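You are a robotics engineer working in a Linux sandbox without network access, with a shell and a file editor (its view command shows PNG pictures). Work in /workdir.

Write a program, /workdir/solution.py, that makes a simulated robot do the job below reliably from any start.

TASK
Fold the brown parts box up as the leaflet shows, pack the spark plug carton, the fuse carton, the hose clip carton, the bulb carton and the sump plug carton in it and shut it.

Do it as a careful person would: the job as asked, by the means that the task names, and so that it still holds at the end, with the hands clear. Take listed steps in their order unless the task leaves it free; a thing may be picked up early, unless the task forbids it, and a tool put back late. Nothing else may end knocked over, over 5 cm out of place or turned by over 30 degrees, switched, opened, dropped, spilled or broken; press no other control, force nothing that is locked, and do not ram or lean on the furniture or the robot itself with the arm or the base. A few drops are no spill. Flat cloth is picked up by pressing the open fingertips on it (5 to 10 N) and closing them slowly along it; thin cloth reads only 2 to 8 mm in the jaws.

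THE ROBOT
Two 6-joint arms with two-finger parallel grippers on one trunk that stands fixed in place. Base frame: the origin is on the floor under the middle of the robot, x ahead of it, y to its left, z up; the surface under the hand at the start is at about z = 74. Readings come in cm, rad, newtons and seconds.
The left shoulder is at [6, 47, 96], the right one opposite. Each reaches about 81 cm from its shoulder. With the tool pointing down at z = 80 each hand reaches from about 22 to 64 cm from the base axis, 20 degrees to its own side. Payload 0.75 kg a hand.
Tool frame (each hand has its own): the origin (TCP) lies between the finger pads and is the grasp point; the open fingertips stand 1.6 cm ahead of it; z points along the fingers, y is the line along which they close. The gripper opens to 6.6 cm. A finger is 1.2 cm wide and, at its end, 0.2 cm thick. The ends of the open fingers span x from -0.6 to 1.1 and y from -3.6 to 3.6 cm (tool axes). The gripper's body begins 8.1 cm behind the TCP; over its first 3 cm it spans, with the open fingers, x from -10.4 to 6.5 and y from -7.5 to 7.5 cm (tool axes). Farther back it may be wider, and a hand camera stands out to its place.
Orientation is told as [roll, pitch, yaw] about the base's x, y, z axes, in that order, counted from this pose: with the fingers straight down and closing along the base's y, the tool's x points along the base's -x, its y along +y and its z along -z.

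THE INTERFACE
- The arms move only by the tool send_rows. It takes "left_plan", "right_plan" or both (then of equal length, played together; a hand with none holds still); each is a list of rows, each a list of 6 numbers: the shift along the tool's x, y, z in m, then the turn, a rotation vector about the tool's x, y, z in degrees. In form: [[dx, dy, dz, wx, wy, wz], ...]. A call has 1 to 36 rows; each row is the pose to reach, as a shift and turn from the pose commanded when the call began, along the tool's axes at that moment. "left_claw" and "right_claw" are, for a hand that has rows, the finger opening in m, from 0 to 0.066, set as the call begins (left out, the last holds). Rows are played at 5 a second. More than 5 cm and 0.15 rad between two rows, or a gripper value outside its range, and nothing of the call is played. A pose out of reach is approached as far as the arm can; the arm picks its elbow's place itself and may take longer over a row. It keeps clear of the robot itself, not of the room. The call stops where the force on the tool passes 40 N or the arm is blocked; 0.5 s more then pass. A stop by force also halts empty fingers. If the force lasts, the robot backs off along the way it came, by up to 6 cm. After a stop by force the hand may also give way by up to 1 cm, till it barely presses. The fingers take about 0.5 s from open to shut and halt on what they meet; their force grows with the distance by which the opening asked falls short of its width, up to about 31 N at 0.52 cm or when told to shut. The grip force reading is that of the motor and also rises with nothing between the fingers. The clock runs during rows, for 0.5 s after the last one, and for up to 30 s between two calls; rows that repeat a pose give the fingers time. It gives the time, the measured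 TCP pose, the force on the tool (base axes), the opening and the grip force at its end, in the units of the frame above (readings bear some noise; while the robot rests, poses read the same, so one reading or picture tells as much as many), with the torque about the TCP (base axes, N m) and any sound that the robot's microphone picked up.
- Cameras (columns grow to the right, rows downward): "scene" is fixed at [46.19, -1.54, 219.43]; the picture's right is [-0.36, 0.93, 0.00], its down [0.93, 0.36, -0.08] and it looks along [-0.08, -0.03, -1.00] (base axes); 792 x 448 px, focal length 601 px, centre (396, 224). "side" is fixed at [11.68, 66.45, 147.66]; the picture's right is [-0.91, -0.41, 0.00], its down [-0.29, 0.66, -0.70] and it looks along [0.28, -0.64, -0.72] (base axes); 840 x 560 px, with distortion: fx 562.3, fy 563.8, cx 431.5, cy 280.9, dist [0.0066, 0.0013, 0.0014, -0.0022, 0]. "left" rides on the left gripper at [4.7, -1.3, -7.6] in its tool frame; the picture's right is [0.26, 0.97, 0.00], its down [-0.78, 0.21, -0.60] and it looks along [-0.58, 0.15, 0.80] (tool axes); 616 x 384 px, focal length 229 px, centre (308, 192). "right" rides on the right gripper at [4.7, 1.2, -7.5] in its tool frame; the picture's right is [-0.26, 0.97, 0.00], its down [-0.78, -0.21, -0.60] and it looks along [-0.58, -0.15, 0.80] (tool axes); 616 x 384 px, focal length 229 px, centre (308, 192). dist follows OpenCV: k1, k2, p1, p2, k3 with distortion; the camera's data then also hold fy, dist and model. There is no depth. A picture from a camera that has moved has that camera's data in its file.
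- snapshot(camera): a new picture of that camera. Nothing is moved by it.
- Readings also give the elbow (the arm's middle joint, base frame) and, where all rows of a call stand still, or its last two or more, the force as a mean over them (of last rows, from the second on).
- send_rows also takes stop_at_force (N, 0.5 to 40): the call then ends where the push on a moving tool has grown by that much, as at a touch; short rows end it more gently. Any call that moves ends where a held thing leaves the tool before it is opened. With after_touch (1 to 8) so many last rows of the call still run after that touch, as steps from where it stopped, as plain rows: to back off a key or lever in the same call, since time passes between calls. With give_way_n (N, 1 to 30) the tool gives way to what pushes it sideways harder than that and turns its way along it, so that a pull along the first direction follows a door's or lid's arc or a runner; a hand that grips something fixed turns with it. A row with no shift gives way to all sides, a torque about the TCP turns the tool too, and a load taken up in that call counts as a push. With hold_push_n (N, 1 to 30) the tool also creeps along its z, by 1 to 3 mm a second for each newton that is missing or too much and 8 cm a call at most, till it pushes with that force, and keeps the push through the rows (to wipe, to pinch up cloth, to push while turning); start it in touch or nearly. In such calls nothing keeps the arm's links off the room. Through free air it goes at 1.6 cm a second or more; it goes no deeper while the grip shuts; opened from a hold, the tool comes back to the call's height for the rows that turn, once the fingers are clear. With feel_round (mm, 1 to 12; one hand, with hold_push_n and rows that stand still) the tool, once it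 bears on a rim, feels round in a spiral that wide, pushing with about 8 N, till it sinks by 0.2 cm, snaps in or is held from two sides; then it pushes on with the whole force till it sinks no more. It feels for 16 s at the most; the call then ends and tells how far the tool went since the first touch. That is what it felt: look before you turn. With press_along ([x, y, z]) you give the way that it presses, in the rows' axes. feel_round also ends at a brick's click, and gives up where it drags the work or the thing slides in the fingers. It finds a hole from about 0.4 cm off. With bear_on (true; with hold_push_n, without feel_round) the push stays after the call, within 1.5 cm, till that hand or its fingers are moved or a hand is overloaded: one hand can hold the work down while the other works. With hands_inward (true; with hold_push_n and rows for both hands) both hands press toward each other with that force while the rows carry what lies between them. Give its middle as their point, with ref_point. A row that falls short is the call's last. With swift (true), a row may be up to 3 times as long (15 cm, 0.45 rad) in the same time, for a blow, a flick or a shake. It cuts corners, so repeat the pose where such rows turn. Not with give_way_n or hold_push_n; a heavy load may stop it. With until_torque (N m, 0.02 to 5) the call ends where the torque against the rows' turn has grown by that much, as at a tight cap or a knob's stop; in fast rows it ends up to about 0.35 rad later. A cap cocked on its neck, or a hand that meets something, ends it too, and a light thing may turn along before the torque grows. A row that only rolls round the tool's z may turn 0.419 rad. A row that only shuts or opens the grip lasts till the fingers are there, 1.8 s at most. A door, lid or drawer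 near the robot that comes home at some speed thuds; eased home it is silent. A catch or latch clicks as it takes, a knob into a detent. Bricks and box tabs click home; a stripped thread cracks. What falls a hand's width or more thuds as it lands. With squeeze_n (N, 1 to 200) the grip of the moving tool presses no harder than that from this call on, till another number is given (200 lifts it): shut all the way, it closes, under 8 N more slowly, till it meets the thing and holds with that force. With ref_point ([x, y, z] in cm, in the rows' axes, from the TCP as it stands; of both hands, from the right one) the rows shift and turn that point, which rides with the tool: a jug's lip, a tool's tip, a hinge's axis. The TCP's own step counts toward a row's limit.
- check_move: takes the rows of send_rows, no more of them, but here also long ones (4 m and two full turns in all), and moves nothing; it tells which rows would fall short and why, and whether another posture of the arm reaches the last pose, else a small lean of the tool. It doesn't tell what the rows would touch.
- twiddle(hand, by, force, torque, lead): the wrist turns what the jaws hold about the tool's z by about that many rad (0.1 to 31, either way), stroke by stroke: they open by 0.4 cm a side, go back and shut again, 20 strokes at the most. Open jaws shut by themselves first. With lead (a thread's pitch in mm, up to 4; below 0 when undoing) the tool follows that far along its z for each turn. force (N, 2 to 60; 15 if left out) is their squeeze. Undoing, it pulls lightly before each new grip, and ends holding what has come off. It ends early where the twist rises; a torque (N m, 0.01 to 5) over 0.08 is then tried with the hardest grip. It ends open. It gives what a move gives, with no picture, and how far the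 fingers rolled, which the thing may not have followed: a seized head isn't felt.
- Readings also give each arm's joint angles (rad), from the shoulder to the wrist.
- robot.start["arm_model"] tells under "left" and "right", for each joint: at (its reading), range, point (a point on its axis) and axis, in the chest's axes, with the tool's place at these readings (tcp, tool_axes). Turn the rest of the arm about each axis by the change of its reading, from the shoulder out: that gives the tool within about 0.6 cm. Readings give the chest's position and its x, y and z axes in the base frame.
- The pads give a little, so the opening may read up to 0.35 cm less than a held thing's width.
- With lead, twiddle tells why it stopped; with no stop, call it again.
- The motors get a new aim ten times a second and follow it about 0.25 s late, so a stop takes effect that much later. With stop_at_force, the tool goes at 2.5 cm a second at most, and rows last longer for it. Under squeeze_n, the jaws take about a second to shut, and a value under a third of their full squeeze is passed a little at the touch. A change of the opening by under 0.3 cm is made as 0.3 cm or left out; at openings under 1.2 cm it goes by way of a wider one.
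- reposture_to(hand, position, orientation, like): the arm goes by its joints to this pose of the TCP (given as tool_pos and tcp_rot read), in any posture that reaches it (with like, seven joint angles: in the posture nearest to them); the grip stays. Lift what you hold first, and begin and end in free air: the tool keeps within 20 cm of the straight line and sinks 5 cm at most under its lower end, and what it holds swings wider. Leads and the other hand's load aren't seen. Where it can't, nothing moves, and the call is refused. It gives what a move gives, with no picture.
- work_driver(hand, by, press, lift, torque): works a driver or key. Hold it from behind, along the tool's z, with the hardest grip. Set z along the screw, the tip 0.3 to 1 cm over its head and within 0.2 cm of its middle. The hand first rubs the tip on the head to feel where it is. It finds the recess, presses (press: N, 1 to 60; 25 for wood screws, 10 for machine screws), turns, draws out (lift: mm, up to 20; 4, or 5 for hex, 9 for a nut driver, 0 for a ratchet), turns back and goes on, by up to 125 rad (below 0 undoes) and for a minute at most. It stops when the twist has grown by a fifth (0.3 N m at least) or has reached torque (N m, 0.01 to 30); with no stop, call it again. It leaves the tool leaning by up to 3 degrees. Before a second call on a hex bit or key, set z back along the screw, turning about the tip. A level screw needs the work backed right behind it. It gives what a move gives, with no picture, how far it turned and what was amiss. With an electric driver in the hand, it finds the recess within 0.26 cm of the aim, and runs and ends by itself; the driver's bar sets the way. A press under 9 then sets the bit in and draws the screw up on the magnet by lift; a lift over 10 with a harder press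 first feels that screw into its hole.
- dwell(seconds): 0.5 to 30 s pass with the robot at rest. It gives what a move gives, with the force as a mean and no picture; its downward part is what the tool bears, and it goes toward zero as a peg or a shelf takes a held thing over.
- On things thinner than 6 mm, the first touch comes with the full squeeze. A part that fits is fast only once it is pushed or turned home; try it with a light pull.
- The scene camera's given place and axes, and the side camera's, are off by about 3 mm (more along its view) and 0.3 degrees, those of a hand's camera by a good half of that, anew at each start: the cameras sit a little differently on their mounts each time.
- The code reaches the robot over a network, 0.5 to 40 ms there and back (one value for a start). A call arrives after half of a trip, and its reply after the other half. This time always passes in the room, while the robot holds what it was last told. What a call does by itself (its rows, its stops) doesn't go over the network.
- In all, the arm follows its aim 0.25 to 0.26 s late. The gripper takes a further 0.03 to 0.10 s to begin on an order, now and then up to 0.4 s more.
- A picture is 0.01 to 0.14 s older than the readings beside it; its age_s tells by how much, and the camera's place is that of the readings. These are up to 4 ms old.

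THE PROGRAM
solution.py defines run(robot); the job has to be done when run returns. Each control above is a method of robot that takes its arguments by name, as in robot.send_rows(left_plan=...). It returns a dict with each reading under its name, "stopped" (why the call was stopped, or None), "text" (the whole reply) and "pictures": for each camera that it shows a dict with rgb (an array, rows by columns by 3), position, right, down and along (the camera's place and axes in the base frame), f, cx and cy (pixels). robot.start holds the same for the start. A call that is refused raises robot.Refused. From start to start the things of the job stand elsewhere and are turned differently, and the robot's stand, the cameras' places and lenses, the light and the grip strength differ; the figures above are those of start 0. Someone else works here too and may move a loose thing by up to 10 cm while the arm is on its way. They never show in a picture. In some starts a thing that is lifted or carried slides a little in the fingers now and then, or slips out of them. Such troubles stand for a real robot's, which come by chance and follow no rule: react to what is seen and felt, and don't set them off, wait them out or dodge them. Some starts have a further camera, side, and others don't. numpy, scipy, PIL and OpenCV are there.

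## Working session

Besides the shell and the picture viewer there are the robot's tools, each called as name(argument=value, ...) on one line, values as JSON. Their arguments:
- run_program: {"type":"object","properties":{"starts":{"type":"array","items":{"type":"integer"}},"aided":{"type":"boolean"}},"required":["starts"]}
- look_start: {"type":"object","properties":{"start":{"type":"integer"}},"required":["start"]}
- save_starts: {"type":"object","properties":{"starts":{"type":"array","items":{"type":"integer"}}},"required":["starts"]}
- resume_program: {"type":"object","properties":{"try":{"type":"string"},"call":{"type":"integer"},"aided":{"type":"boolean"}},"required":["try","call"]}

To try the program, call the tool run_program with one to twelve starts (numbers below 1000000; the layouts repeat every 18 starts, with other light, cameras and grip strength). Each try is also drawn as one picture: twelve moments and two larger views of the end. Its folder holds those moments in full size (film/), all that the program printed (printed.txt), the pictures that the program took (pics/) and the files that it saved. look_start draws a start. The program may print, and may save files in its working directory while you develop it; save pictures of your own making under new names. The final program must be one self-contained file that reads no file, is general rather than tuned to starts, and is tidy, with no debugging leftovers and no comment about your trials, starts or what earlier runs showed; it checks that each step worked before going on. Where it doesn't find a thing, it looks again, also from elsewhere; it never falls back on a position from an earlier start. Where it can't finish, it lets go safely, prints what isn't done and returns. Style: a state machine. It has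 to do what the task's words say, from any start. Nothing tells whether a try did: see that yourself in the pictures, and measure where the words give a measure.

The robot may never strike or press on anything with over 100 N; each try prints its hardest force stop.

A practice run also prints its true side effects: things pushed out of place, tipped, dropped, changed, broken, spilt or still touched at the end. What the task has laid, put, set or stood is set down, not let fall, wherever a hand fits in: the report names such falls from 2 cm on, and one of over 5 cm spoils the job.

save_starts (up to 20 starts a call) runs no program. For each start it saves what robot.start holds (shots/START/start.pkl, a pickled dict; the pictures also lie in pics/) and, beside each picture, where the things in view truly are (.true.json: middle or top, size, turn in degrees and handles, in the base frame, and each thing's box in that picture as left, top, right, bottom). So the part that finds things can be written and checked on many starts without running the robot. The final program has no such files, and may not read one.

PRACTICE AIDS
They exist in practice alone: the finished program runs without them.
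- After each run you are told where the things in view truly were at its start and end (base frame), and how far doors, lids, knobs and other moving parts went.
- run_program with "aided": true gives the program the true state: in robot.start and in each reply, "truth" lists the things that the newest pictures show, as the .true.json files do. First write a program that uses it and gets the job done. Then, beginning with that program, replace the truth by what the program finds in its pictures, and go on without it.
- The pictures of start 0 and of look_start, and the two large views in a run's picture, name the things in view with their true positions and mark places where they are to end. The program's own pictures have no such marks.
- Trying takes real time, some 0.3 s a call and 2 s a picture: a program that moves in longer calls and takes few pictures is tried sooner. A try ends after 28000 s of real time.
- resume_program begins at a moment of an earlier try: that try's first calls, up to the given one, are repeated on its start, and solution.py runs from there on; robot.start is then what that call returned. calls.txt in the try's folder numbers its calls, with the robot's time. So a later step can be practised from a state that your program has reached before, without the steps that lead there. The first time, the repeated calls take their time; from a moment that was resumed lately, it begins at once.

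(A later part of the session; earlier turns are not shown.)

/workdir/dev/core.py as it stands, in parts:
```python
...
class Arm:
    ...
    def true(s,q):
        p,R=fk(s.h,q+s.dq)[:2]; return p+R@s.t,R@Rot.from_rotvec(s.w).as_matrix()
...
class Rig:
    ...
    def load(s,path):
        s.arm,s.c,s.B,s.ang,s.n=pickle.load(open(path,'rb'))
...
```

```bash
cd /workdir; cat src/f_folding.py
```

```text
# ---------------------------------------------------------------- folding

# A flat panel as a fingertip meets it: a point on its hinge, the way out to its edge and how far
# that is, the tool's x, the opening and the tool's lean, and the push that makes the edge stick.
Edge = namedtuple('Edge', 'root out length x gap tilt push')
FRONT_CHAIN = ('front', 'top', 'inner')
FINGER_UNDER = 0.55  # height at which a fingertip slides under a lifted edge


def bearing(degrees):
    """Direction across the box, from the lid's way up and over toward the front."""
    return vec(0, cos(degrees), sin(degrees))


class Folding(CartonHandling):
    """The folds. Card springs back, so each one is bent well past square and held for a while."""

    SET_TIME = 9

    def edge_tip(self, edge, radius, height, tilt=None, aside=0):
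        """The pose with the outer fingertip at a distance from the hinge and at a height."""
        fingers = -unit(Z + edge.out * math.tan(math.radians(tilt or edge.tilt)) + Y * math.tan(math.radians(aside)))
        return self.tool(edge.root + edge.out * radius + Z * height + Y * aside / 11, fingers, edge.x, edge.out, edge.gap)

    def pry(self, arm, edge, lift, push, curl=0.0):
        """Start a flat panel by friction: push a fingertip against its cut edge and rise with it.

        Gives the edge with its root at the height at which the fingertip met the table.
        """
        holder = self.rear if arm is self.front else self.front
        length, out = edge.length, edge.out
        self.reach(arm, self.edge_tip(edge, length + 0.9, 1.2), 7, edge.gap)
        self.go(arm, [self.edge_tip(edge, length + 0.7, -0.25)], -2 * Z, step=0.5, rest=2)
        edge = edge._replace(root=edge.root + Z * (arm.pose.p[2] - arm.goal.p[2] - 0.25))
        self.go(arm, [self.edge_tip(edge, length + 0.1, -0.1)], -3 * out - 2 * Z, step=0.3, rest=1)

        def press(poses, angle, force, upward, **how):
            force = -(out * cos(angle) + Z * sin(angle)) * force + (Z * cos(angle) - out * sin(angle)) * upward
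            self.play(self.plan(arm, poses, force, **how),
                      self.plan(holder, [holder.goal], -force * [0.6, 0.6, 0] - 27 * Z))

        def on_arc(angle, loose=0.0):
            radius = length * cos(curl * angle / 2)
            return self.edge_tip(edge, radius * cos(angle) + loose, radius * sin(angle))

        press([self.edge_tip(edge, length, -0.1)], 0, push, -2, rest=2)
        for start, end, step in ((0, 10, 0.16), (10, 22, 0.16), (22, lift, 0.4)):
            press([on_arc((start + end) / 2), on_arc(end)], 0.8 * end, push * (1 - start / 90), 2,
                  step=step, rest=3 * (end == lift))
        press([on_arc(lift, 0.3)], 0, 0, 0, rest=1)
        self.go(arm, [self.edge_tip(edge, length + 1, length * sin(lift))], step=1.5)
        return edge

    def start_panel(self, arm, edge, hinges, lift, gap_needed, curl=0.0):
        """Pry until the panel's edge stays clear of the table by a gap, harder each time."""
        for extra in (0, 2, 3.5):
            felt = self.pry(arm, edge, lift, edge.push + extra, curl)
            self.look({hinge: (0, 45) for hinge in hinges}, arm)
            R, t = self.box.frames()
            last = list(PANELS).index(hinges[-1])
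            if (R[last] @ (edge.root + edge.out * edge.length) + t[last])[2] > TABLE + gap_needed:
                return felt
        raise Trouble(f'the {hinges[-1]} does not come up')

    # ---- sides and ears

    def ear_grip(self, side, angle, back=0.0):
        """The grip on a front ear's root that stays the same while its side is raised to an angle."""
        fingers = lean(38, -Y)
        bend = math.degrees(math.atan(cos(angle) * cos(38) / sin(38)))
        up, inward = vec(side * cos(angle), 0, sin(angle)), vec(-side * sin(angle), 0, cos(angle))
        along, face = -Y * cos(bend) + inward * sin(bend), inward * cos(bend) + Y * sin(bend)
        point = vec(side * 10.17, -7.09, CARD / 2) + 3.7 * up + 1.6 * along - fingers * back
        return self.tool(point, fingers, np.cross(fingers, face), depth=1.2)

    def raise_side(self, side):
        """Lift the front ear, take hold of it and carry the side up by it."""
        arm, ear = self.front, sided('front ear', side)
        edge = Edge(vec(side * 12.6, -7.09, 0), -Y, 5.99, X, 4.6, 12, 6)
        ground = self.start_panel(arm, edge, [ear], 46, 0.9).root[2]

        def under(y, height):
            return self.tool((side * 13.87, y, ground + height), lean(38, -Y), X, -Y, 4.6)

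        self.go(arm, [under(-15, 3), under(-14.2, FINGER_UNDER)], claw=4.6, step=1.5, rest=1, learn=True)
        self.go(arm, [under(-12, FINGER_UNDER - 0.1), under(-10.9, FINGER_UNDER)], step=0.5)
        self.go(arm, [self.ear_grip(side, 0, 1.3)], claw=1.6, step=0.4, rest=1)
        self.go(arm, [self.ear_grip(side, 0)], step=0.4, rest=1)
        self.pinch(arm, ear)
        for start, end, force in ((0, 15, 3), (15, 35, 4.5), (35, 60, 4.5), (60, 85, 3), (85, 108, 1)):
            way = unit(self.box.axes.T @ (self.ear_grip(side, end + 1).p - self.ear_grip(side, end - 1).p))
            self.go(arm, [self.ear_grip(side, angle) for angle in np.linspace(start, end, 5)[1:]], force * way, step=0.5)
        self.dwell(4)
        self.relax(arm)
        self.go(arm, [self.ear_grip(side, 90)], claw=OPEN, rest=1)

    def crease_side(self, side, top):
        """With the open fingers astride a raised side, press it over to an angle with the outer one."""
        arm, x = self.front, self.box.axes.T @ self.ear_grip(side, 90).R[:, 0]

        def outside(angle):
            point = (side * (10.17 + 3.9 * cos(angle) + 0.15 * sin(angle)), -2.5, 0.3 + 3.9 * sin(angle) - 0.15 * cos(angle))
            return self.tool(point, lean(38, -Y), x, side * X)

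        self.go(arm, [self.tool((side * 13.8, -2.5, 3.4), lean(38, -Y), x, side * X)], claw=OPEN)
        for start, end, force in ((75, 90, 2), (90, 125, 3), (125, top, 10)):
            self.go(arm, [outside(angle) for angle in np.linspace(start, end, 4)[1:]],
                    force * vec(-side * sin(end), 0, cos(end)), step=0.5, rest=1)
        self.dwell(self.SET_TIME)
        self.go(arm, [outside(top - 10)], NO_PUSH)
        self.go(arm, [outside(angle) for angle in np.arange(top - 20, 65, -10)])
        self.rise(arm, 8)
        self.look({sided('side', side): (0, 120), sided('front ear', side): (-35, 55)}, arm)

    def turn_front_ear(self, side, top):
        """Grip an upright ear from above and swing it in about its hinge."""
        arm, ear = self.front, sided('front ear', side)
        wall = self.box.angle[sided('side', side)]

        def grip(angle):
            along = vec(-side * sin(angle), -cos(angle), 0)
            return self.tool(vec(side * (10.17 + 4 * cos(wall)), -7.09, 3.2) + 4.7 * along, -Z, -side * along)

        first = self.box.angle[ear]
        self.reach(arm, grip(first), 6, 5.5 if first < 50 else 3, 0.2)
        self.pinch(arm, ear)
        self.go(arm, [grip(angle) for angle in (*np.arange(first + 10, top, 10), top)], step=0.8, turn=0.11, rest=1)
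        self.dwell(self.SET_TIME)
        self.go(arm, [grip(angle) for angle in (*np.arange(top - 10, 90, -10), 88)], step=0.8, turn=0.11, rest=1)
        self.go(arm, [arm.goal], claw=2, rest=2)
        self.rise(arm, 7)
        self.look({ear: (0, 130)}, arm)

    def sweep_back_ear(self, side, top):
        """Push a back ear round with the closed fingers."""
        arm = self.rear

        def behind(angle, clear=0.0):
            along, inward = vec(-side * sin(angle), cos(angle), 0), vec(-side * cos(angle), -sin(angle), 0)
            point = vec(side * 10.17, 7.09, 2.1) + 4.6 * along - inward * (0.7 + clear)
            return self.tool(point, lean(35, Y - 0.4 * side * X))

        first = self.box.angle[sided('back ear', side)] - 25
        self.reach(arm, behind(first - 5, 1.3), 7, 0, 0.4)
        self.go(arm, [behind(angle) for angle in (*np.arange(first, top, 15), top)],
                vec(-side * cos(top), -sin(top), 0), rest=1)
        self.dwell(self.SET_TIME)
        self.go(arm, [behind(angle) for angle in np.arange(top - 10, 55, -15)], NO_PUSH)
        self.rise(arm, 8)
        self.look({sided('back ear', side): (0, 130)}, arm)

    # ---- the rolled front wall

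    @staticmethod
    def on_inner_wall(folds, along, off=0.0, x=5.6):
        """A point on the inner wall, given the angles of front wall, wall top and inner wall."""
        front, top, inner = 180 - np.cumsum(folds)
        return (vec(x, -7.42, CARD / 2) + 5.3 * bearing(front) + 0.68 * bearing(top)
                + along * bearing(inner) + off * bearing(inner + 90))

    def inner_grip(self, folds, back=0.0):
        return self.tool(self.on_inner_wall(folds, 2.9 + back), lean(90 - sum(folds), -Y), depth=1.2)

    def inner_grips(self, start, end, count=3):
        return [self.inner_grip(folds) for folds in np.linspace(start, end, count + 1)[1:]]

    def raise_front(self):
        """Lift the inner wall's edge, take hold of it, stand the front wall up and crease the inner wall."""
        arm = self.front
        edge = Edge(vec(0, -7.42, 0), -Y, 11.15, X, 4.6, 12, 6)
        ground = self.start_panel(arm, edge, ['front', 'inner'], 36, 0.9, curl=0.85).root[2]

        def under(point):
            return self.tool(point, lean(45, -Y), X, -Y, 4.6)

        self.swing(arm, under((5.6, -20.5, 4)), claw=4.6)
        self.go(arm, [under((5.6, -19.5, ground + FINGER_UNDER))], rest=1, learn=True)
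        self.go(arm, [under((5.6, -17.6, ground + FINGER_UNDER - 0.1)), under(self.on_inner_wall((14, 5, 5), 3.7, 0.3))],
                1.5 * Y, step=0.5)
        taken, upright, bent, over, rest = (32, 7, 6), (87, 6, 5), (55, 8, 35), (27, 10, 83), (42, 6, 47)
        self.go(arm, [self.inner_grip(taken, 1.2)], claw=1.6, step=0.5, rest=1)
        self.go(arm, [self.inner_grip(taken)], NO_PUSH, step=0.4, rest=1)
        self.pinch(arm, 'inner wall')
        self.go(arm, self.inner_grips(taken, upright, 5), 2 * Y, step=0.7)
        self.dwell(4)
        self.go(arm, self.inner_grips(upright, bent) + self.inner_grips(bent, over), -2 * Z, step=0.4)
        self.dwell(5)
        self.go(arm, self.inner_grips(over, rest), NO_PUSH)
        self.go(arm, [self.inner_grip(rest, 1), self.inner_grip(rest, 5)], claw=4)
        self.box.angle.update(zip(FRONT_CHAIN, rest))
        self.look({'front': (15, 80), 'inner': (0, 90)})

    def astride_front(self, folds, shift=0.0):
        """Pose and opening with one finger on the inner wall and the other low on the front wall."""
        upright = folds if folds[0] >= 86 else (86, 14, 56)
        foot = vec(5.6, -7.42, CARD / 2) + 2.7 * bearing(180 - upright[0]) + 0.15 * bearing(270 - upright[0])
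        span = self.on_inner_wall(upright, 3, 0.15) - foot
        tilt, gap = np.clip(math.degrees(math.atan2(span[2], span[1])), 0, 60), np.linalg.norm(span)
        return self.tool(self.on_inner_wall(folds, 3, 0.15) + shift, lean(tilt, -Y), X, Y, gap), gap

    def roll_front(self):
        """Close the fingers astride the front wall, so that the inner wall curls down over the ears."""
        arm, rest = self.front, (42, 6, 47)
        approach = [self.astride_front(rest, shift)[0] for shift in (vec(0, -7, 6), vec(0, -6, 1), -3 * Y)]
        self.go(arm, approach, claw=self.astride_front(rest)[1], step=2, rest=1)
        self.go(arm, [self.astride_front(folds)[0] for folds in (rest, (58, 8, 49), (72, 11, 52), (86, 14, 56))],
                vec(0, 1.5, -2), step=0.7)
        for folds in ((88, 15, 70), (88, 16, 85), (88, 18, 100), (88, 22, 115), (88, 35, 120), (88, 48, 120), (89, 60, 119)):
            pose, gap = self.astride_front(folds)
            self.go(arm, [pose], -3 * Z * (folds[2] < 110), claw=gap, step=0.5, turn=0.06, rest=1)
            if arm.force[2] > 22:
                raise Trouble('the inner wall jams')

    def latch_front(self):
        """Squeeze the rolled wall, let the rear hand take over its foot, and press the tabs home."""
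        front, rear = self.front, self.rear
        clamp = self.tool((5.4, -7.05, 1.8), lean(22, X))
        self.go(front, [self.tool((5.4, -7.05, 2.5), -Z), clamp], NO_PUSH, claw=1.6, rest=1)
        self.go(front, [clamp], claw=0, rest=4)
        if not 0.5 < front.gap < 1.6:
            raise Trouble('the inner wall is not between the fingers')
        self.box.angle.update(zip(FRONT_CHAIN, (90, 80, 100)))

        def foot(y, z):
            return self.tool((-3.3, y, z), lean(40, Y))

        self.relax(rear)
        self.go(rear, [self.tool((0, 2.5, 1.5), lean(30, Y)), foot(0, 1.5), foot(-5, 1.0)], step=1.5, rest=1, learn=True)
        self.go(rear, [foot(-6.4, 0.65)], -4 * Y, step=0.3, rest=2)
        self.go(rear, [foot(-6.4, 0.4)], vec(0, -5, -14), step=0.3, rest=2)
        self.go(front, [clamp], claw=2.2, rest=2)
        self.draw_back(front, 7)
        self.go(front, [self.on_wall_top(-7.5, 8), self.on_wall_top(-6, 7)], claw=0, step=2, rest=1, learn=True)
        self.press_wall_top(24)
        self.dwell(8)
        self.relax(rear)
        self.draw_back(rear, 6)
        self.rise(rear, 5)

    def on_wall_top(self, y, z, x=4.5):
        return self.tool((x, y, z), lean(52, -Y))

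    def press_wall_top(self, force, x=4.5):
        self.go(self.front, [self.on_wall_top(-6, 5.5, x)], -5 * Z, step=0.3, rest=1)
        for share in (0.6, 1):
            self.go(self.front, [self.on_wall_top(-6, 5.35, x)], -force * share * Z, rest=3)

    # ---- wings, flap and lid

    def crease_lid_panel(self, hinge, edge, top, aside, last_tilt):
        """Slide the outer fingertip under a pried wing or flap and carry it over to an angle."""
        arm, length = self.rear, edge.length

        def outside(angle):
            radius = length - 1.1
            return self.edge_tip(edge, radius * cos(angle) + 0.15 * sin(angle), radius * sin(angle) + 0.15 * (1 - cos(angle)),
                                 np.interp(angle, (90, 160), (edge.tilt, last_tilt)), np.interp(angle, (60, 110), (0, aside)))

        self.go(arm, [self.edge_tip(edge, length + 0.9, 1.2)], claw=edge.gap, step=1.5, learn=True)
        self.go(arm, [self.edge_tip(edge, length + 0.5, 0.25)], step=0.5, rest=1)
        self.go(arm, [self.edge_tip(edge, length - 0.3, 0.2), outside(24), outside(40), outside(60)], -3 * edge.out, step=0.5)
        for start, end in ((60, top - 45), (top - 45, top)):
            self.go(arm, [outside(angle) for angle in np.linspace(start, end, 4)[1:]],
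                    4 * (Z * cos(end) - edge.out * sin(end)), step=0.65, rest=int(end == top))
        self.dwell(self.SET_TIME)
        self.go(arm, [outside(angle) for angle in np.arange(top - 15, 0.6 * top - 25, -15)], NO_PUSH, step=0.9)
        self.rise(arm, 6)
        self.look({hinge: (0, 125)}, arm)

    def behind_lid(self, back, lid=0.0, along=10.5, off=0.0):
        """The pose with the closed fingertips on the lid's outer face, at these two folds."""
        point = (vec(0, 7.42, CARD / 2) + 5.27 * bearing(back) + along * bearing(back + lid)
                 + (0.15 + off) * bearing(back + lid - 90))
        return self.tool(point, lean(np.interp(back + lid, (10, 40, 120, 180), (35, 45, 45, 25)), Y))

    def lift_lid(self):
        """Lift the lid by its flap, so that it stays far enough up for a finger to get under."""
        arm, flap = self.rear, self.box.angle['flap']

        def grip(back, out=0.0):
            direction = bearing(max(flap, 100) + 0.6 * back if back else flap + 8)
            return self.tool(vec(0, 7.42, CARD / 2) + 19.07 * bearing(back) + (2.4 + out) * direction, -direction, depth=1.2)

        self.reach(arm, grip(0, 1), 5, 4, 0.3)
        self.go(arm, [grip(0)])
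        self.pinch(arm, 'flap')
        self.go(arm, [grip(back) for back in (9, 18, 27, 37)], Z, step=1.2, rest=1)
        self.dwell(4)
        self.go(arm, [grip(24), grip(11)], NO_PUSH, step=1.5)
        self.go(arm, [grip(11), grip(11, 5)], claw=4, step=1.5)

    def raise_back(self):
        """Get the closed fingers under the lifted lid and stand the back wall up."""
        arm, behind = self.rear, self.behind_lid
        self.swing(arm, behind(22, 0, 22), claw=0)
        self.go(arm, [behind(4, 0, 16.5)], step=2.5, learn=True)
        self.go(arm, [behind(1, 0, 15.5)], rest=1)
        self.go(arm, [behind(1.3, 0, 13.4), behind(10, 0, 11.5), *map(behind, (20, 35, 50, 65, 80, 90)), behind(90, 14)],
                -Y, step=1.2, rest=1)
        self.dwell(self.SET_TIME)
        self.go(arm, [*map(behind, (85, 70, 55, 40)), behind(25, 0, 17)], NO_PUSH, step=2)
        self.rise(arm, 10)

    def on_flap(self, lid, flap, along=3.0):
        point = vec(0, 7.42, 5.42) + 13.8 * bearing(90 + lid) + along * bearing(90 + lid + flap) + 0.3 * bearing(lid + flap)
        return self.tool(point, lean(58, -Y))

    def close_lid(self):
        """Sweep the lid over; the front hand steadies the box, then bends the flap in past the wall."""
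        front, rear, behind = self.front, self.rear, self.behind_lid
        self.reach(front, self.on_wall_top(-6, 7, 0), 4, 0, 0.4)
        self.press_wall_top(16, 0)
        self.reach(rear, behind(self.box.angle['back'] - 26, 0, 17), 8, 0, 0.5)
        self.go(rear, [behind(back) for back in (25, 40, 55, 70, 80, 88) if back > self.box.angle['back'] - 25], -Y, step=1.5)
        self.go(rear, [behind(90, lid) for lid in (10, 20, 30, 40, 50)], -2 * Z)
        self.box.angle.update(back=90, lid=50)
        self.relax(front)
        self.draw_back(front, 3)
        self.go(front, [self.on_flap(50, 50)], step=2)
        self.go(front, [self.on_flap(50, 84), self.on_flap(50, 106)], Y, step=0.6)
        self.play(self.plan(rear, [behind(90, lid) for lid in (58, 66, 74)], -2.5 * Z, step=0.5, rest=1),
                  self.plan(front, [self.on_flap(58, 108), self.on_flap(66, 108, 2.7), self.on_flap(74, 108, 2.3)], step=0.5))
        self.go(rear, [behind(90, 80)], step=0.4, rest=1)
        self.relax(front)
        self.draw_back(front, 3.5)
        self.go(rear, [behind(90, 90)], step=0.4, rest=1)
        self.go(rear, [rear.goal], vec(0, -1, -7), rest=3)
        self.dwell(self.SET_TIME)
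        self.relax(rear)
        self.go(rear, [behind(90, 90, off=12)], rest=2)
        self.box.angle.update(back=90, lid=90, flap=90)
```

```bash
cd /workdir/dev; cat dry.py coll.py wrap.py show.py; cat ../solution.py | head -40
```

```text
from job import *
from coll import hand,cdist,Fake
import job,builtins
class Dry(Job):
    def __init__(s,c=(39.5,4),yaw=180,state=None):
        Rig.__init__(s,Fake); s.load('/workdir/runs/007_start2/cal.state'); s.c=np.array([*c,74.]); s.B=Rz(np.radians(yaw)); s.clear()
        if state: s.resume(*state)
    def clear(s): s.w=dict(apart=99,low=99,plat=99,leaf=0,q1=0,roll=0,q4=9,wall=99)
    def snap(s,*a,**k): pass
    def dwell(s,t): pass
    def keep(s): pass
    def need(s,*a): pass
    def settle(s,*a,**k): pass
    def play(s,Q,claw=None,push=None,**kw):
        n=max(map(len,Q.values())); w=s.w
        for h,c in (claw or {}).items(): s.arm[h].gap=c
        for k in range(n):
            for h,q in Q.items():
                A=s.arm[h]; q=q[min(k,len(q)-1)]
                if abs(q-A.qd).max()>.5: print('JUMP',h,A.qd,q)
                A.q=A.qd=q; w['q1']=max(w['q1'],q[1]); w['roll']=max(w['roll'],abs(q[5])); w['q4']=min(w['q4'],abs(q[4]))
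            P={h:hand(*A.pose,A.gap) for h,A in s.arm.items()}; D=cdist(*P.values()); i,j=np.unravel_index(D.argmin(),D.shape)
            if D.min()<w['apart']: w['apart']=D.min(); s.where=' @ '+' / '.join(fmt(x) for x in (s.B.T@(P['left'][i]-s.c),s.B.T@(s.arm[list(Q)[0]].pose[0]-s.c)))
            for h in Q:
                b=hand(*s.arm[h].pose,0,False); p=P[h]; w['low']=min(w['low'],b[:,2].min()-74)
                w['plat']=min(w['plat'],np.hypot((p[:,0]-18).clip(0),(p[:,2]-83.3).clip(0)).min()); w['leaf']=max(w['leaf'],(p[:,0]-.8*(p[:,2]-74)).max())
                l=abs((b-s.c)@s.B); w['wall']=min(w['wall'],np.linalg.norm((l-[10.3,7.6,5.6]).clip(0),axis=1).min())
    def do(s,name,*a,**k):
        s.clear(); pr=builtins.print; builtins.print=lambda *a,**k:pr(*a) if a and a[0]=='JUMP' else None
        try: getattr(s,name)(*a,**k); err=''
        except Exception as e: err=repr(e)
        builtins.print=pr; print(name,[x for x in a if isinstance(x,(int,float,str))],' '.join(f'{k} {v:.1f}' if k!='q1' else f'q1 {v:.2f}' for k,v in s.w.items()),err,s.where if s.w['apart']<2.5 else '')
if __name__=='__main__':
    g=Dry(); g.do('hold',g.K,0,2.5)
    for sg in (1,-1): g.do('lift_ear',sg); g.do('raise_side',sg); g.do('crease_side',sg)
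    for sg in (-1,1): g.do('fold_ear',g.F,sg,-1)
from core import *
from scipy.spatial.distance import cdist
def grid(x,y,z,step=1.2):
    a=[np.linspace(l,h,max(2,int((h-l)/step)+2)) for l,h in (x,y,z)]
    return np.stack(np.meshgrid(*a),-1).reshape(-1,3)
BODY=np.vstack([grid((-1.5,2),(-7.5,7.5),(-10,-7.2)),grid((2,6.8),(-2.6,2.6),(-10,-7.2)),grid((-11.2,-6.5),(-2.2,2.2),(-13.3,-9)),grid((-6.5,-2),(-1.5,1.5),(-15,-12)),grid((-3,3),(-3,3),(-22,-10),2)])
def finger(gap,g):
    P=[]
    for t in np.r_[0,.5,1:8.9:.78]:
        w=min(.6+.32*t,2.7) if t<7 else 1.8
        P+=[(.25+a*w,g*(gap/2+.07*t+b*min(.2+.43*t,2.4)),1.6-t) for a in (-1,0,1) for b in (0,1)]
    return np.array(P)
def hand(p,R,gap,fingers=True): return p+(np.vstack([BODY,finger(gap,1),finger(gap,-1)]) if fingers else BODY)@R.T
def report(g,poses,tag=''):
    out=tag; P={}
    for h,(p,R,gap) in poses.items():
        A=g.arm[h]
        try: q=A.solve(p,R,np.array([.9,.3,1.2,0,1.2,0])); w=fk(h,q)[3]; out+=f' | {h[0]} q {np.round(q,1)} reach {np.linalg.norm(w-SH[h]):.0f}'
        except Exception as e: out+=' | '+str(e)
        P[h]=hand(p,R,gap); b=hand(p,R,gap,False)
        out+=f' low {b[:,2].min()-74:.1f} plat {np.hypot((P[h][:,0]-18).clip(0),(P[h][:,2]-83.3).clip(0)).min():.1f} X {P[h][:,0].max():.0f}'
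    if len(P)==2: out+=f' | apart {cdist(*P.values()).min():.1f}'
    print(out)
class Fake:
    start=pickle.load(open('/workdir/shots/2/start.pkl','rb'))
from job import *
import traceback
def practice(body):
    def run(robot):
        sys.stdout=open('out.txt','w',buffering=1); t0=time.time()
        try: body(robot)
        except SystemError as e: print('ABORT',e)
        except Exception: print(traceback.format_exc()[-700:])
        print('real %.0f'%(time.time()-t0))
    return run
import sys; sys.path.insert(0,'/workdir/dev')
from core import *
L=[l for l in loadlog(int(sys.argv[1])) if l['tag'] not in('cal','start')]
if len(sys.argv)>2 and sys.argv[2]!='-': L=[l for l in L if any(str(l['n'])==a or l['tag']==a or l['cam']==a for a in sys.argv[2].split(','))]
W=int(sys.argv[3]) if len(sys.argv)>3 else 480; H=W*3//4; ims=[]
for l in L:
    im=l['pic']['rgb'][:,:,::-1]
    if l['cam'] in HANDS: im=im[::-1,::-1][:,52:-52]
    else:
        v=View(l['pic']); c=np.array([38,0,80.]); u=v.px((c-v.p)@v.R); r=30*l['pic']['f']/np.linalg.norm(c-v.p)
        im=cv2.getRectSubPix(np.ascontiguousarray(im),(int(2*r),int(1.5*r)),(float(u[0]),float(u[1])))
    im=cv2.resize(im,(W,H),interpolation=cv2.INTER_CUBIC); im=(255*(im/255.)**.7).astype(np.uint8)
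    cv2.putText(im,f"{l['n']} {l['tag']}",(4,16),0,.55,(0,255,255),2); ims.append(im)
k=min(len(ims),1920//W)
while len(ims)%k: ims.append(ims[0]*0)
cv2.imwrite('/workdir/dev/v.png',np.vstack([np.hstack(ims[i:i+k]) for i in range(0,len(ims),k)]))
import sys; sys.path.insert(0,'/workdir/dev')
from wrap import *
@practice
def run(robot):
    g=Job(robot); g.resume(38,319); F,K=g.F,g.K; s=g
    g.fold_over((0,26.49),Y,4.51,126,X,9,down=50); g.need('flap',60)
    g.unhold(F); g.hold(F,0,0,lam=22)
    g.lift_lid(); g.need('back',30)
    g.unhold(F); g.follow(g.snap(F,'open')); g.shut()
```

```bash
cd /workdir/dev; grep -n "def keep" -A22 core.py job.py | head -80; grep -n "def truth_box" -A28 *.py | head -50; grep -n "def loadlog" -A8 core.py; head -20 ../runs/051_start2/calls.txt | cut -c1-200; tail -3 ../runs/051_start2/calls.txt | cut -c1-200; ls ../runs/051_start2; du -sh ../runs; df -h /workdir | tail -1
```

```text
core.py:155:    def keep(s): pickle.dump((s.n,(s.arm,s.c,s.B,s.ang,s.n)),open('states.pkl','ab'))
core.py-156-    def resume(s,run,n):
core.py-157-        import glob
core.py-158-        f=open(glob.glob(f'/workdir/runs/{run:03d}_*/states.pkl')[0],'rb')
core.py-159-        while True:
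core.py-160-            try: k,st=pickle.load(f)
core.py-161-            except EOFError: break
core.py-162-            if k<=n: s.arm,s.c,s.B,s.ang,_=st
core.py-163-        s.n=n
core.py-164-    def dwell(s,t):
core.py-165-        s.last=s.r.dwell(seconds=t); s.n+=1
core.py-166-        for A in s.arm.values(): A.update(s.last)
core.py-167-        s.keep()
core.py-168-    def follow(s,r):
core.py-169-        b,ang,T=truth_box(r['truth']); s.c=np.array([*b['centre'][:2],74.0]); y=np.radians(b['yaw'])
core.py-170-        if abs((y-math.atan2(s.B[1,0],s.B[0,0])+np.pi)%(2*np.pi)-np.pi)>.012: s.B=Rz(y)
core.py-171-        s.keep()
core.py-172-    def save(s,name):
core.py-173-        pickle.dump((s.arm,s.c,s.B,s.ang,s.n),open(f'{name}.state','wb')); print('== saved',name,'at call',s.n,flush=True)
core.py-174-    def load(s,path):
core.py-175-        s.arm,s.c,s.B,s.ang,s.n=pickle.load(open(path,'rb'))
core.py-176-def lean(deg,toward,**kw):
core.py-177-    """tool pointing down with its body leaning toward a horizontal direction"""
vis1.py:113:def truth_box(truth):
vis1.py-114-    T={t['name']:t for t in (truth['things'] if isinstance(truth,dict) else truth)}
vis1.py-115-    b=T.get('brown parts box')
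vis1.py-116-    ang={n:T['brown parts box '+m]['now'] for n,m in TRUE.items() if 'brown parts box '+m in T}
vis1.py-117-    return b,ang,T
179:def loadlog(run):
180-    import glob
181-    f=open(glob.glob(f'/workdir/runs/{run:03d}_*/log.pkl')[0],'rb'); L=[]
182-    while True:
183-        try: L.append(pickle.load(f))
184-        except EOFError: return L
185-def cs(a): return math.cos(math.radians(a)),math.sin(math.radians(a))
186-def ear_axes(sg,s,e,end=-1):
187-    """u along the ear's hinge (up the side), v along the ear, n its inner normal"""
1 1.5 s reposture_to
2 3.6 s reposture_to
3 3.6 s snapshot
4 6.8 s send_rows
5 6.8 s snapshot
6 10.1 s send_rows
7 10.2 s snapshot
8 15.8 s send_rows
9 15.9 s snapshot
10 18.3 s send_rows
11 18.4 s snapshot
12 23.0 s send_rows
13 23.1 s snapshot
14 26.4 s send_rows
15 30.0 s send_rows
16 30.1 s snapshot
17 33.3 s send_rows
18 33.4 s snapshot
19 39.0 s send_rows
20 39.0 s snapshot
397 685.5 s snapshot
398 716.0 s dwell
399 716.1 s snapshot
calls.txt
data.pkl
film
film.png
log.pkl
out.txt
pics
printed.txt
solution.py
states.pkl
838M	../runs
/dev/vda        252G  2.4G   79G   3% /
```

```bash
cd /workdir; python -c "
import json
t=json.load(open('shots/2/pics/000_scene.true.json'))
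print(type(t)); 
L=t if isinstance(t,list) else t.get('things',t)
for x in L: print(json.dumps(x)[:420])
" | head -40
```

```text
<class 'dict'>
{"name": "brown parts box", "centre": [41.0, 2.0, 74.1], "size": [20.3, 14.8, 0.3], "yaw": 172.0, "tilt": 0, "foot_top_z": [74.0, 74.3], "box": [347, 192, 449, 291]}
{"name": "spark plug carton", "centre": [27.0, 41.8, 75.1], "size": [9.0, 2.3, 2.3], "yaw": 19.0, "tilt": 0, "foot_top_z": [74.0, 76.3], "box": [222, 177, 245, 215]}
{"name": "brown parts box inside", "top": [40.9, 1.8, 74.3], "size": [17.6, 11.1], "yaw": 172.0}
{"name": "fuse carton", "centre": [42.8, 44.6, 75.0], "size": [7.0, 2.8, 2.0], "yaw": 35.0, "tilt": 0, "foot_top_z": [74.0, 76.0], "box": [258, 143, 270, 156]}
{"name": "hose clip carton", "centre": [54.2, 31.7, 75.2], "size": [6.5, 3.4, 2.4], "yaw": 151.0, "tilt": 0, "foot_top_z": [74.0, 76.4], "box": [317, 122, 346, 145]}
{"name": "bulb carton", "centre": [44.2, -41.0, 75.1], "size": [6.0, 3.4, 2.2], "yaw": -85.0, "tilt": 0, "foot_top_z": [74.0, 76.2], "box": [543, 317, 575, 343]}
{"name": "sump plug carton", "centre": [33.6, -35.9, 75.1], "size": [5.5, 4.0, 2.2], "yaw": 161.0, "tilt": 0, "foot_top_z": [74.0, 76.2], "box": [502, 341, 532, 370]}
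{"name": "brown parts box back wall", "centre": [39.5, -8.0, 74.1], "moves": "turns", "axis": [-0.99, 0.14, 0.0], "pivot": [39.9, -5.4, 74.1], "now": -0.0, "shut_open": [90.0, 0.0], "box": [392, 231, 466, 306]}
{"name": "brown parts box right back ear", "centre": [26.9, -6.1, 74.1], "handles": [[27.0, -8.4, 74.1]], "moves": "turns", "axis": [-0.99, 0.14, 0.0], "pivot": [27.2, -3.2, 74.1], "now": 0.0, "shut_open": [90.0, 0.0], "box": [376, 291, 408, 320]}
{"name": "brown parts box right side", "centre": [28.3, 3.8, 74.1], "moves": "turns", "axis": [0.14, 0.99, 0.0], "pivot": [30.9, 3.4, 74.1], "now": 0.0, "shut_open": [90.0, 0.0], "box": [333, 251, 391, 306]}
{"name": "brown parts box lid", "centre": [38.2, -17.5, 74.1], "moves": "turns", "axis": [-0.99, 0.14, 0.0], "pivot": [39.1, -10.6, 74.1], "now": -0.0, "shut_open": [90.0, 0.0], "box": [410, 246, 508, 345]}
{"name": "brown parts box right lid wing", "centre": [26.5, -16.1, 74.1], "handles": [[24.7, -17.1, 74.1]], "moves": "turns", "axis": [0.14, 0.99, 0.0], "pivot": [28.6, -16.1, 74.1], "now": 0.0, "shut_open": [90.0, 0.0], "box": [409, 307, 451, 352]}
{"name": "brown parts box inner wall", "centre": [43.3, 17.8, 74.1], "handles": [[43.5, 19.6, 74.1]], "moves": "turns", "axis": [0.99, -0.14, 0.0], "pivot": [42.9, 15.2, 74.1], "now": -0.0, "shut_open": [90.0, 0.0], "box": [317, 165, 386, 233]}
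{"name": "brown parts box right front ear", "centre": [29.7, 13.7, 74.1], "handles": [[30.5, 15.9, 74.1]], "moves": "turns", "axis": [0.99, -0.14, 0.0], "pivot": [29.2, 10.8, 74.1], "now": -0.0, "shut_open": [90.0, 0.0], "box": [319, 235, 347, 265]}
{"name": "brown parts box wall top", "centre": [42.9, 14.9, 74.1], "moves": "turns", "axis": [0.99, -0.14, 0.0], "pivot": [42.8, 14.5, 74.1], "now": -0.0, "shut_open": [90.0, 0.0], "box": [331, 178, 387, 234]}
{"name": "brown parts box left back ear", "centre": [52.2, -9.8, 74.1], "handles": [[50.8, -11.9, 74.1]], "moves": "turns", "axis": [-0.99, 0.14, 0.0], "pivot": [52.7, -6.9, 74.1], "now": 0.0, "shut_open": [90.0, 0.0], "box": [449, 216, 477, 245]}
```

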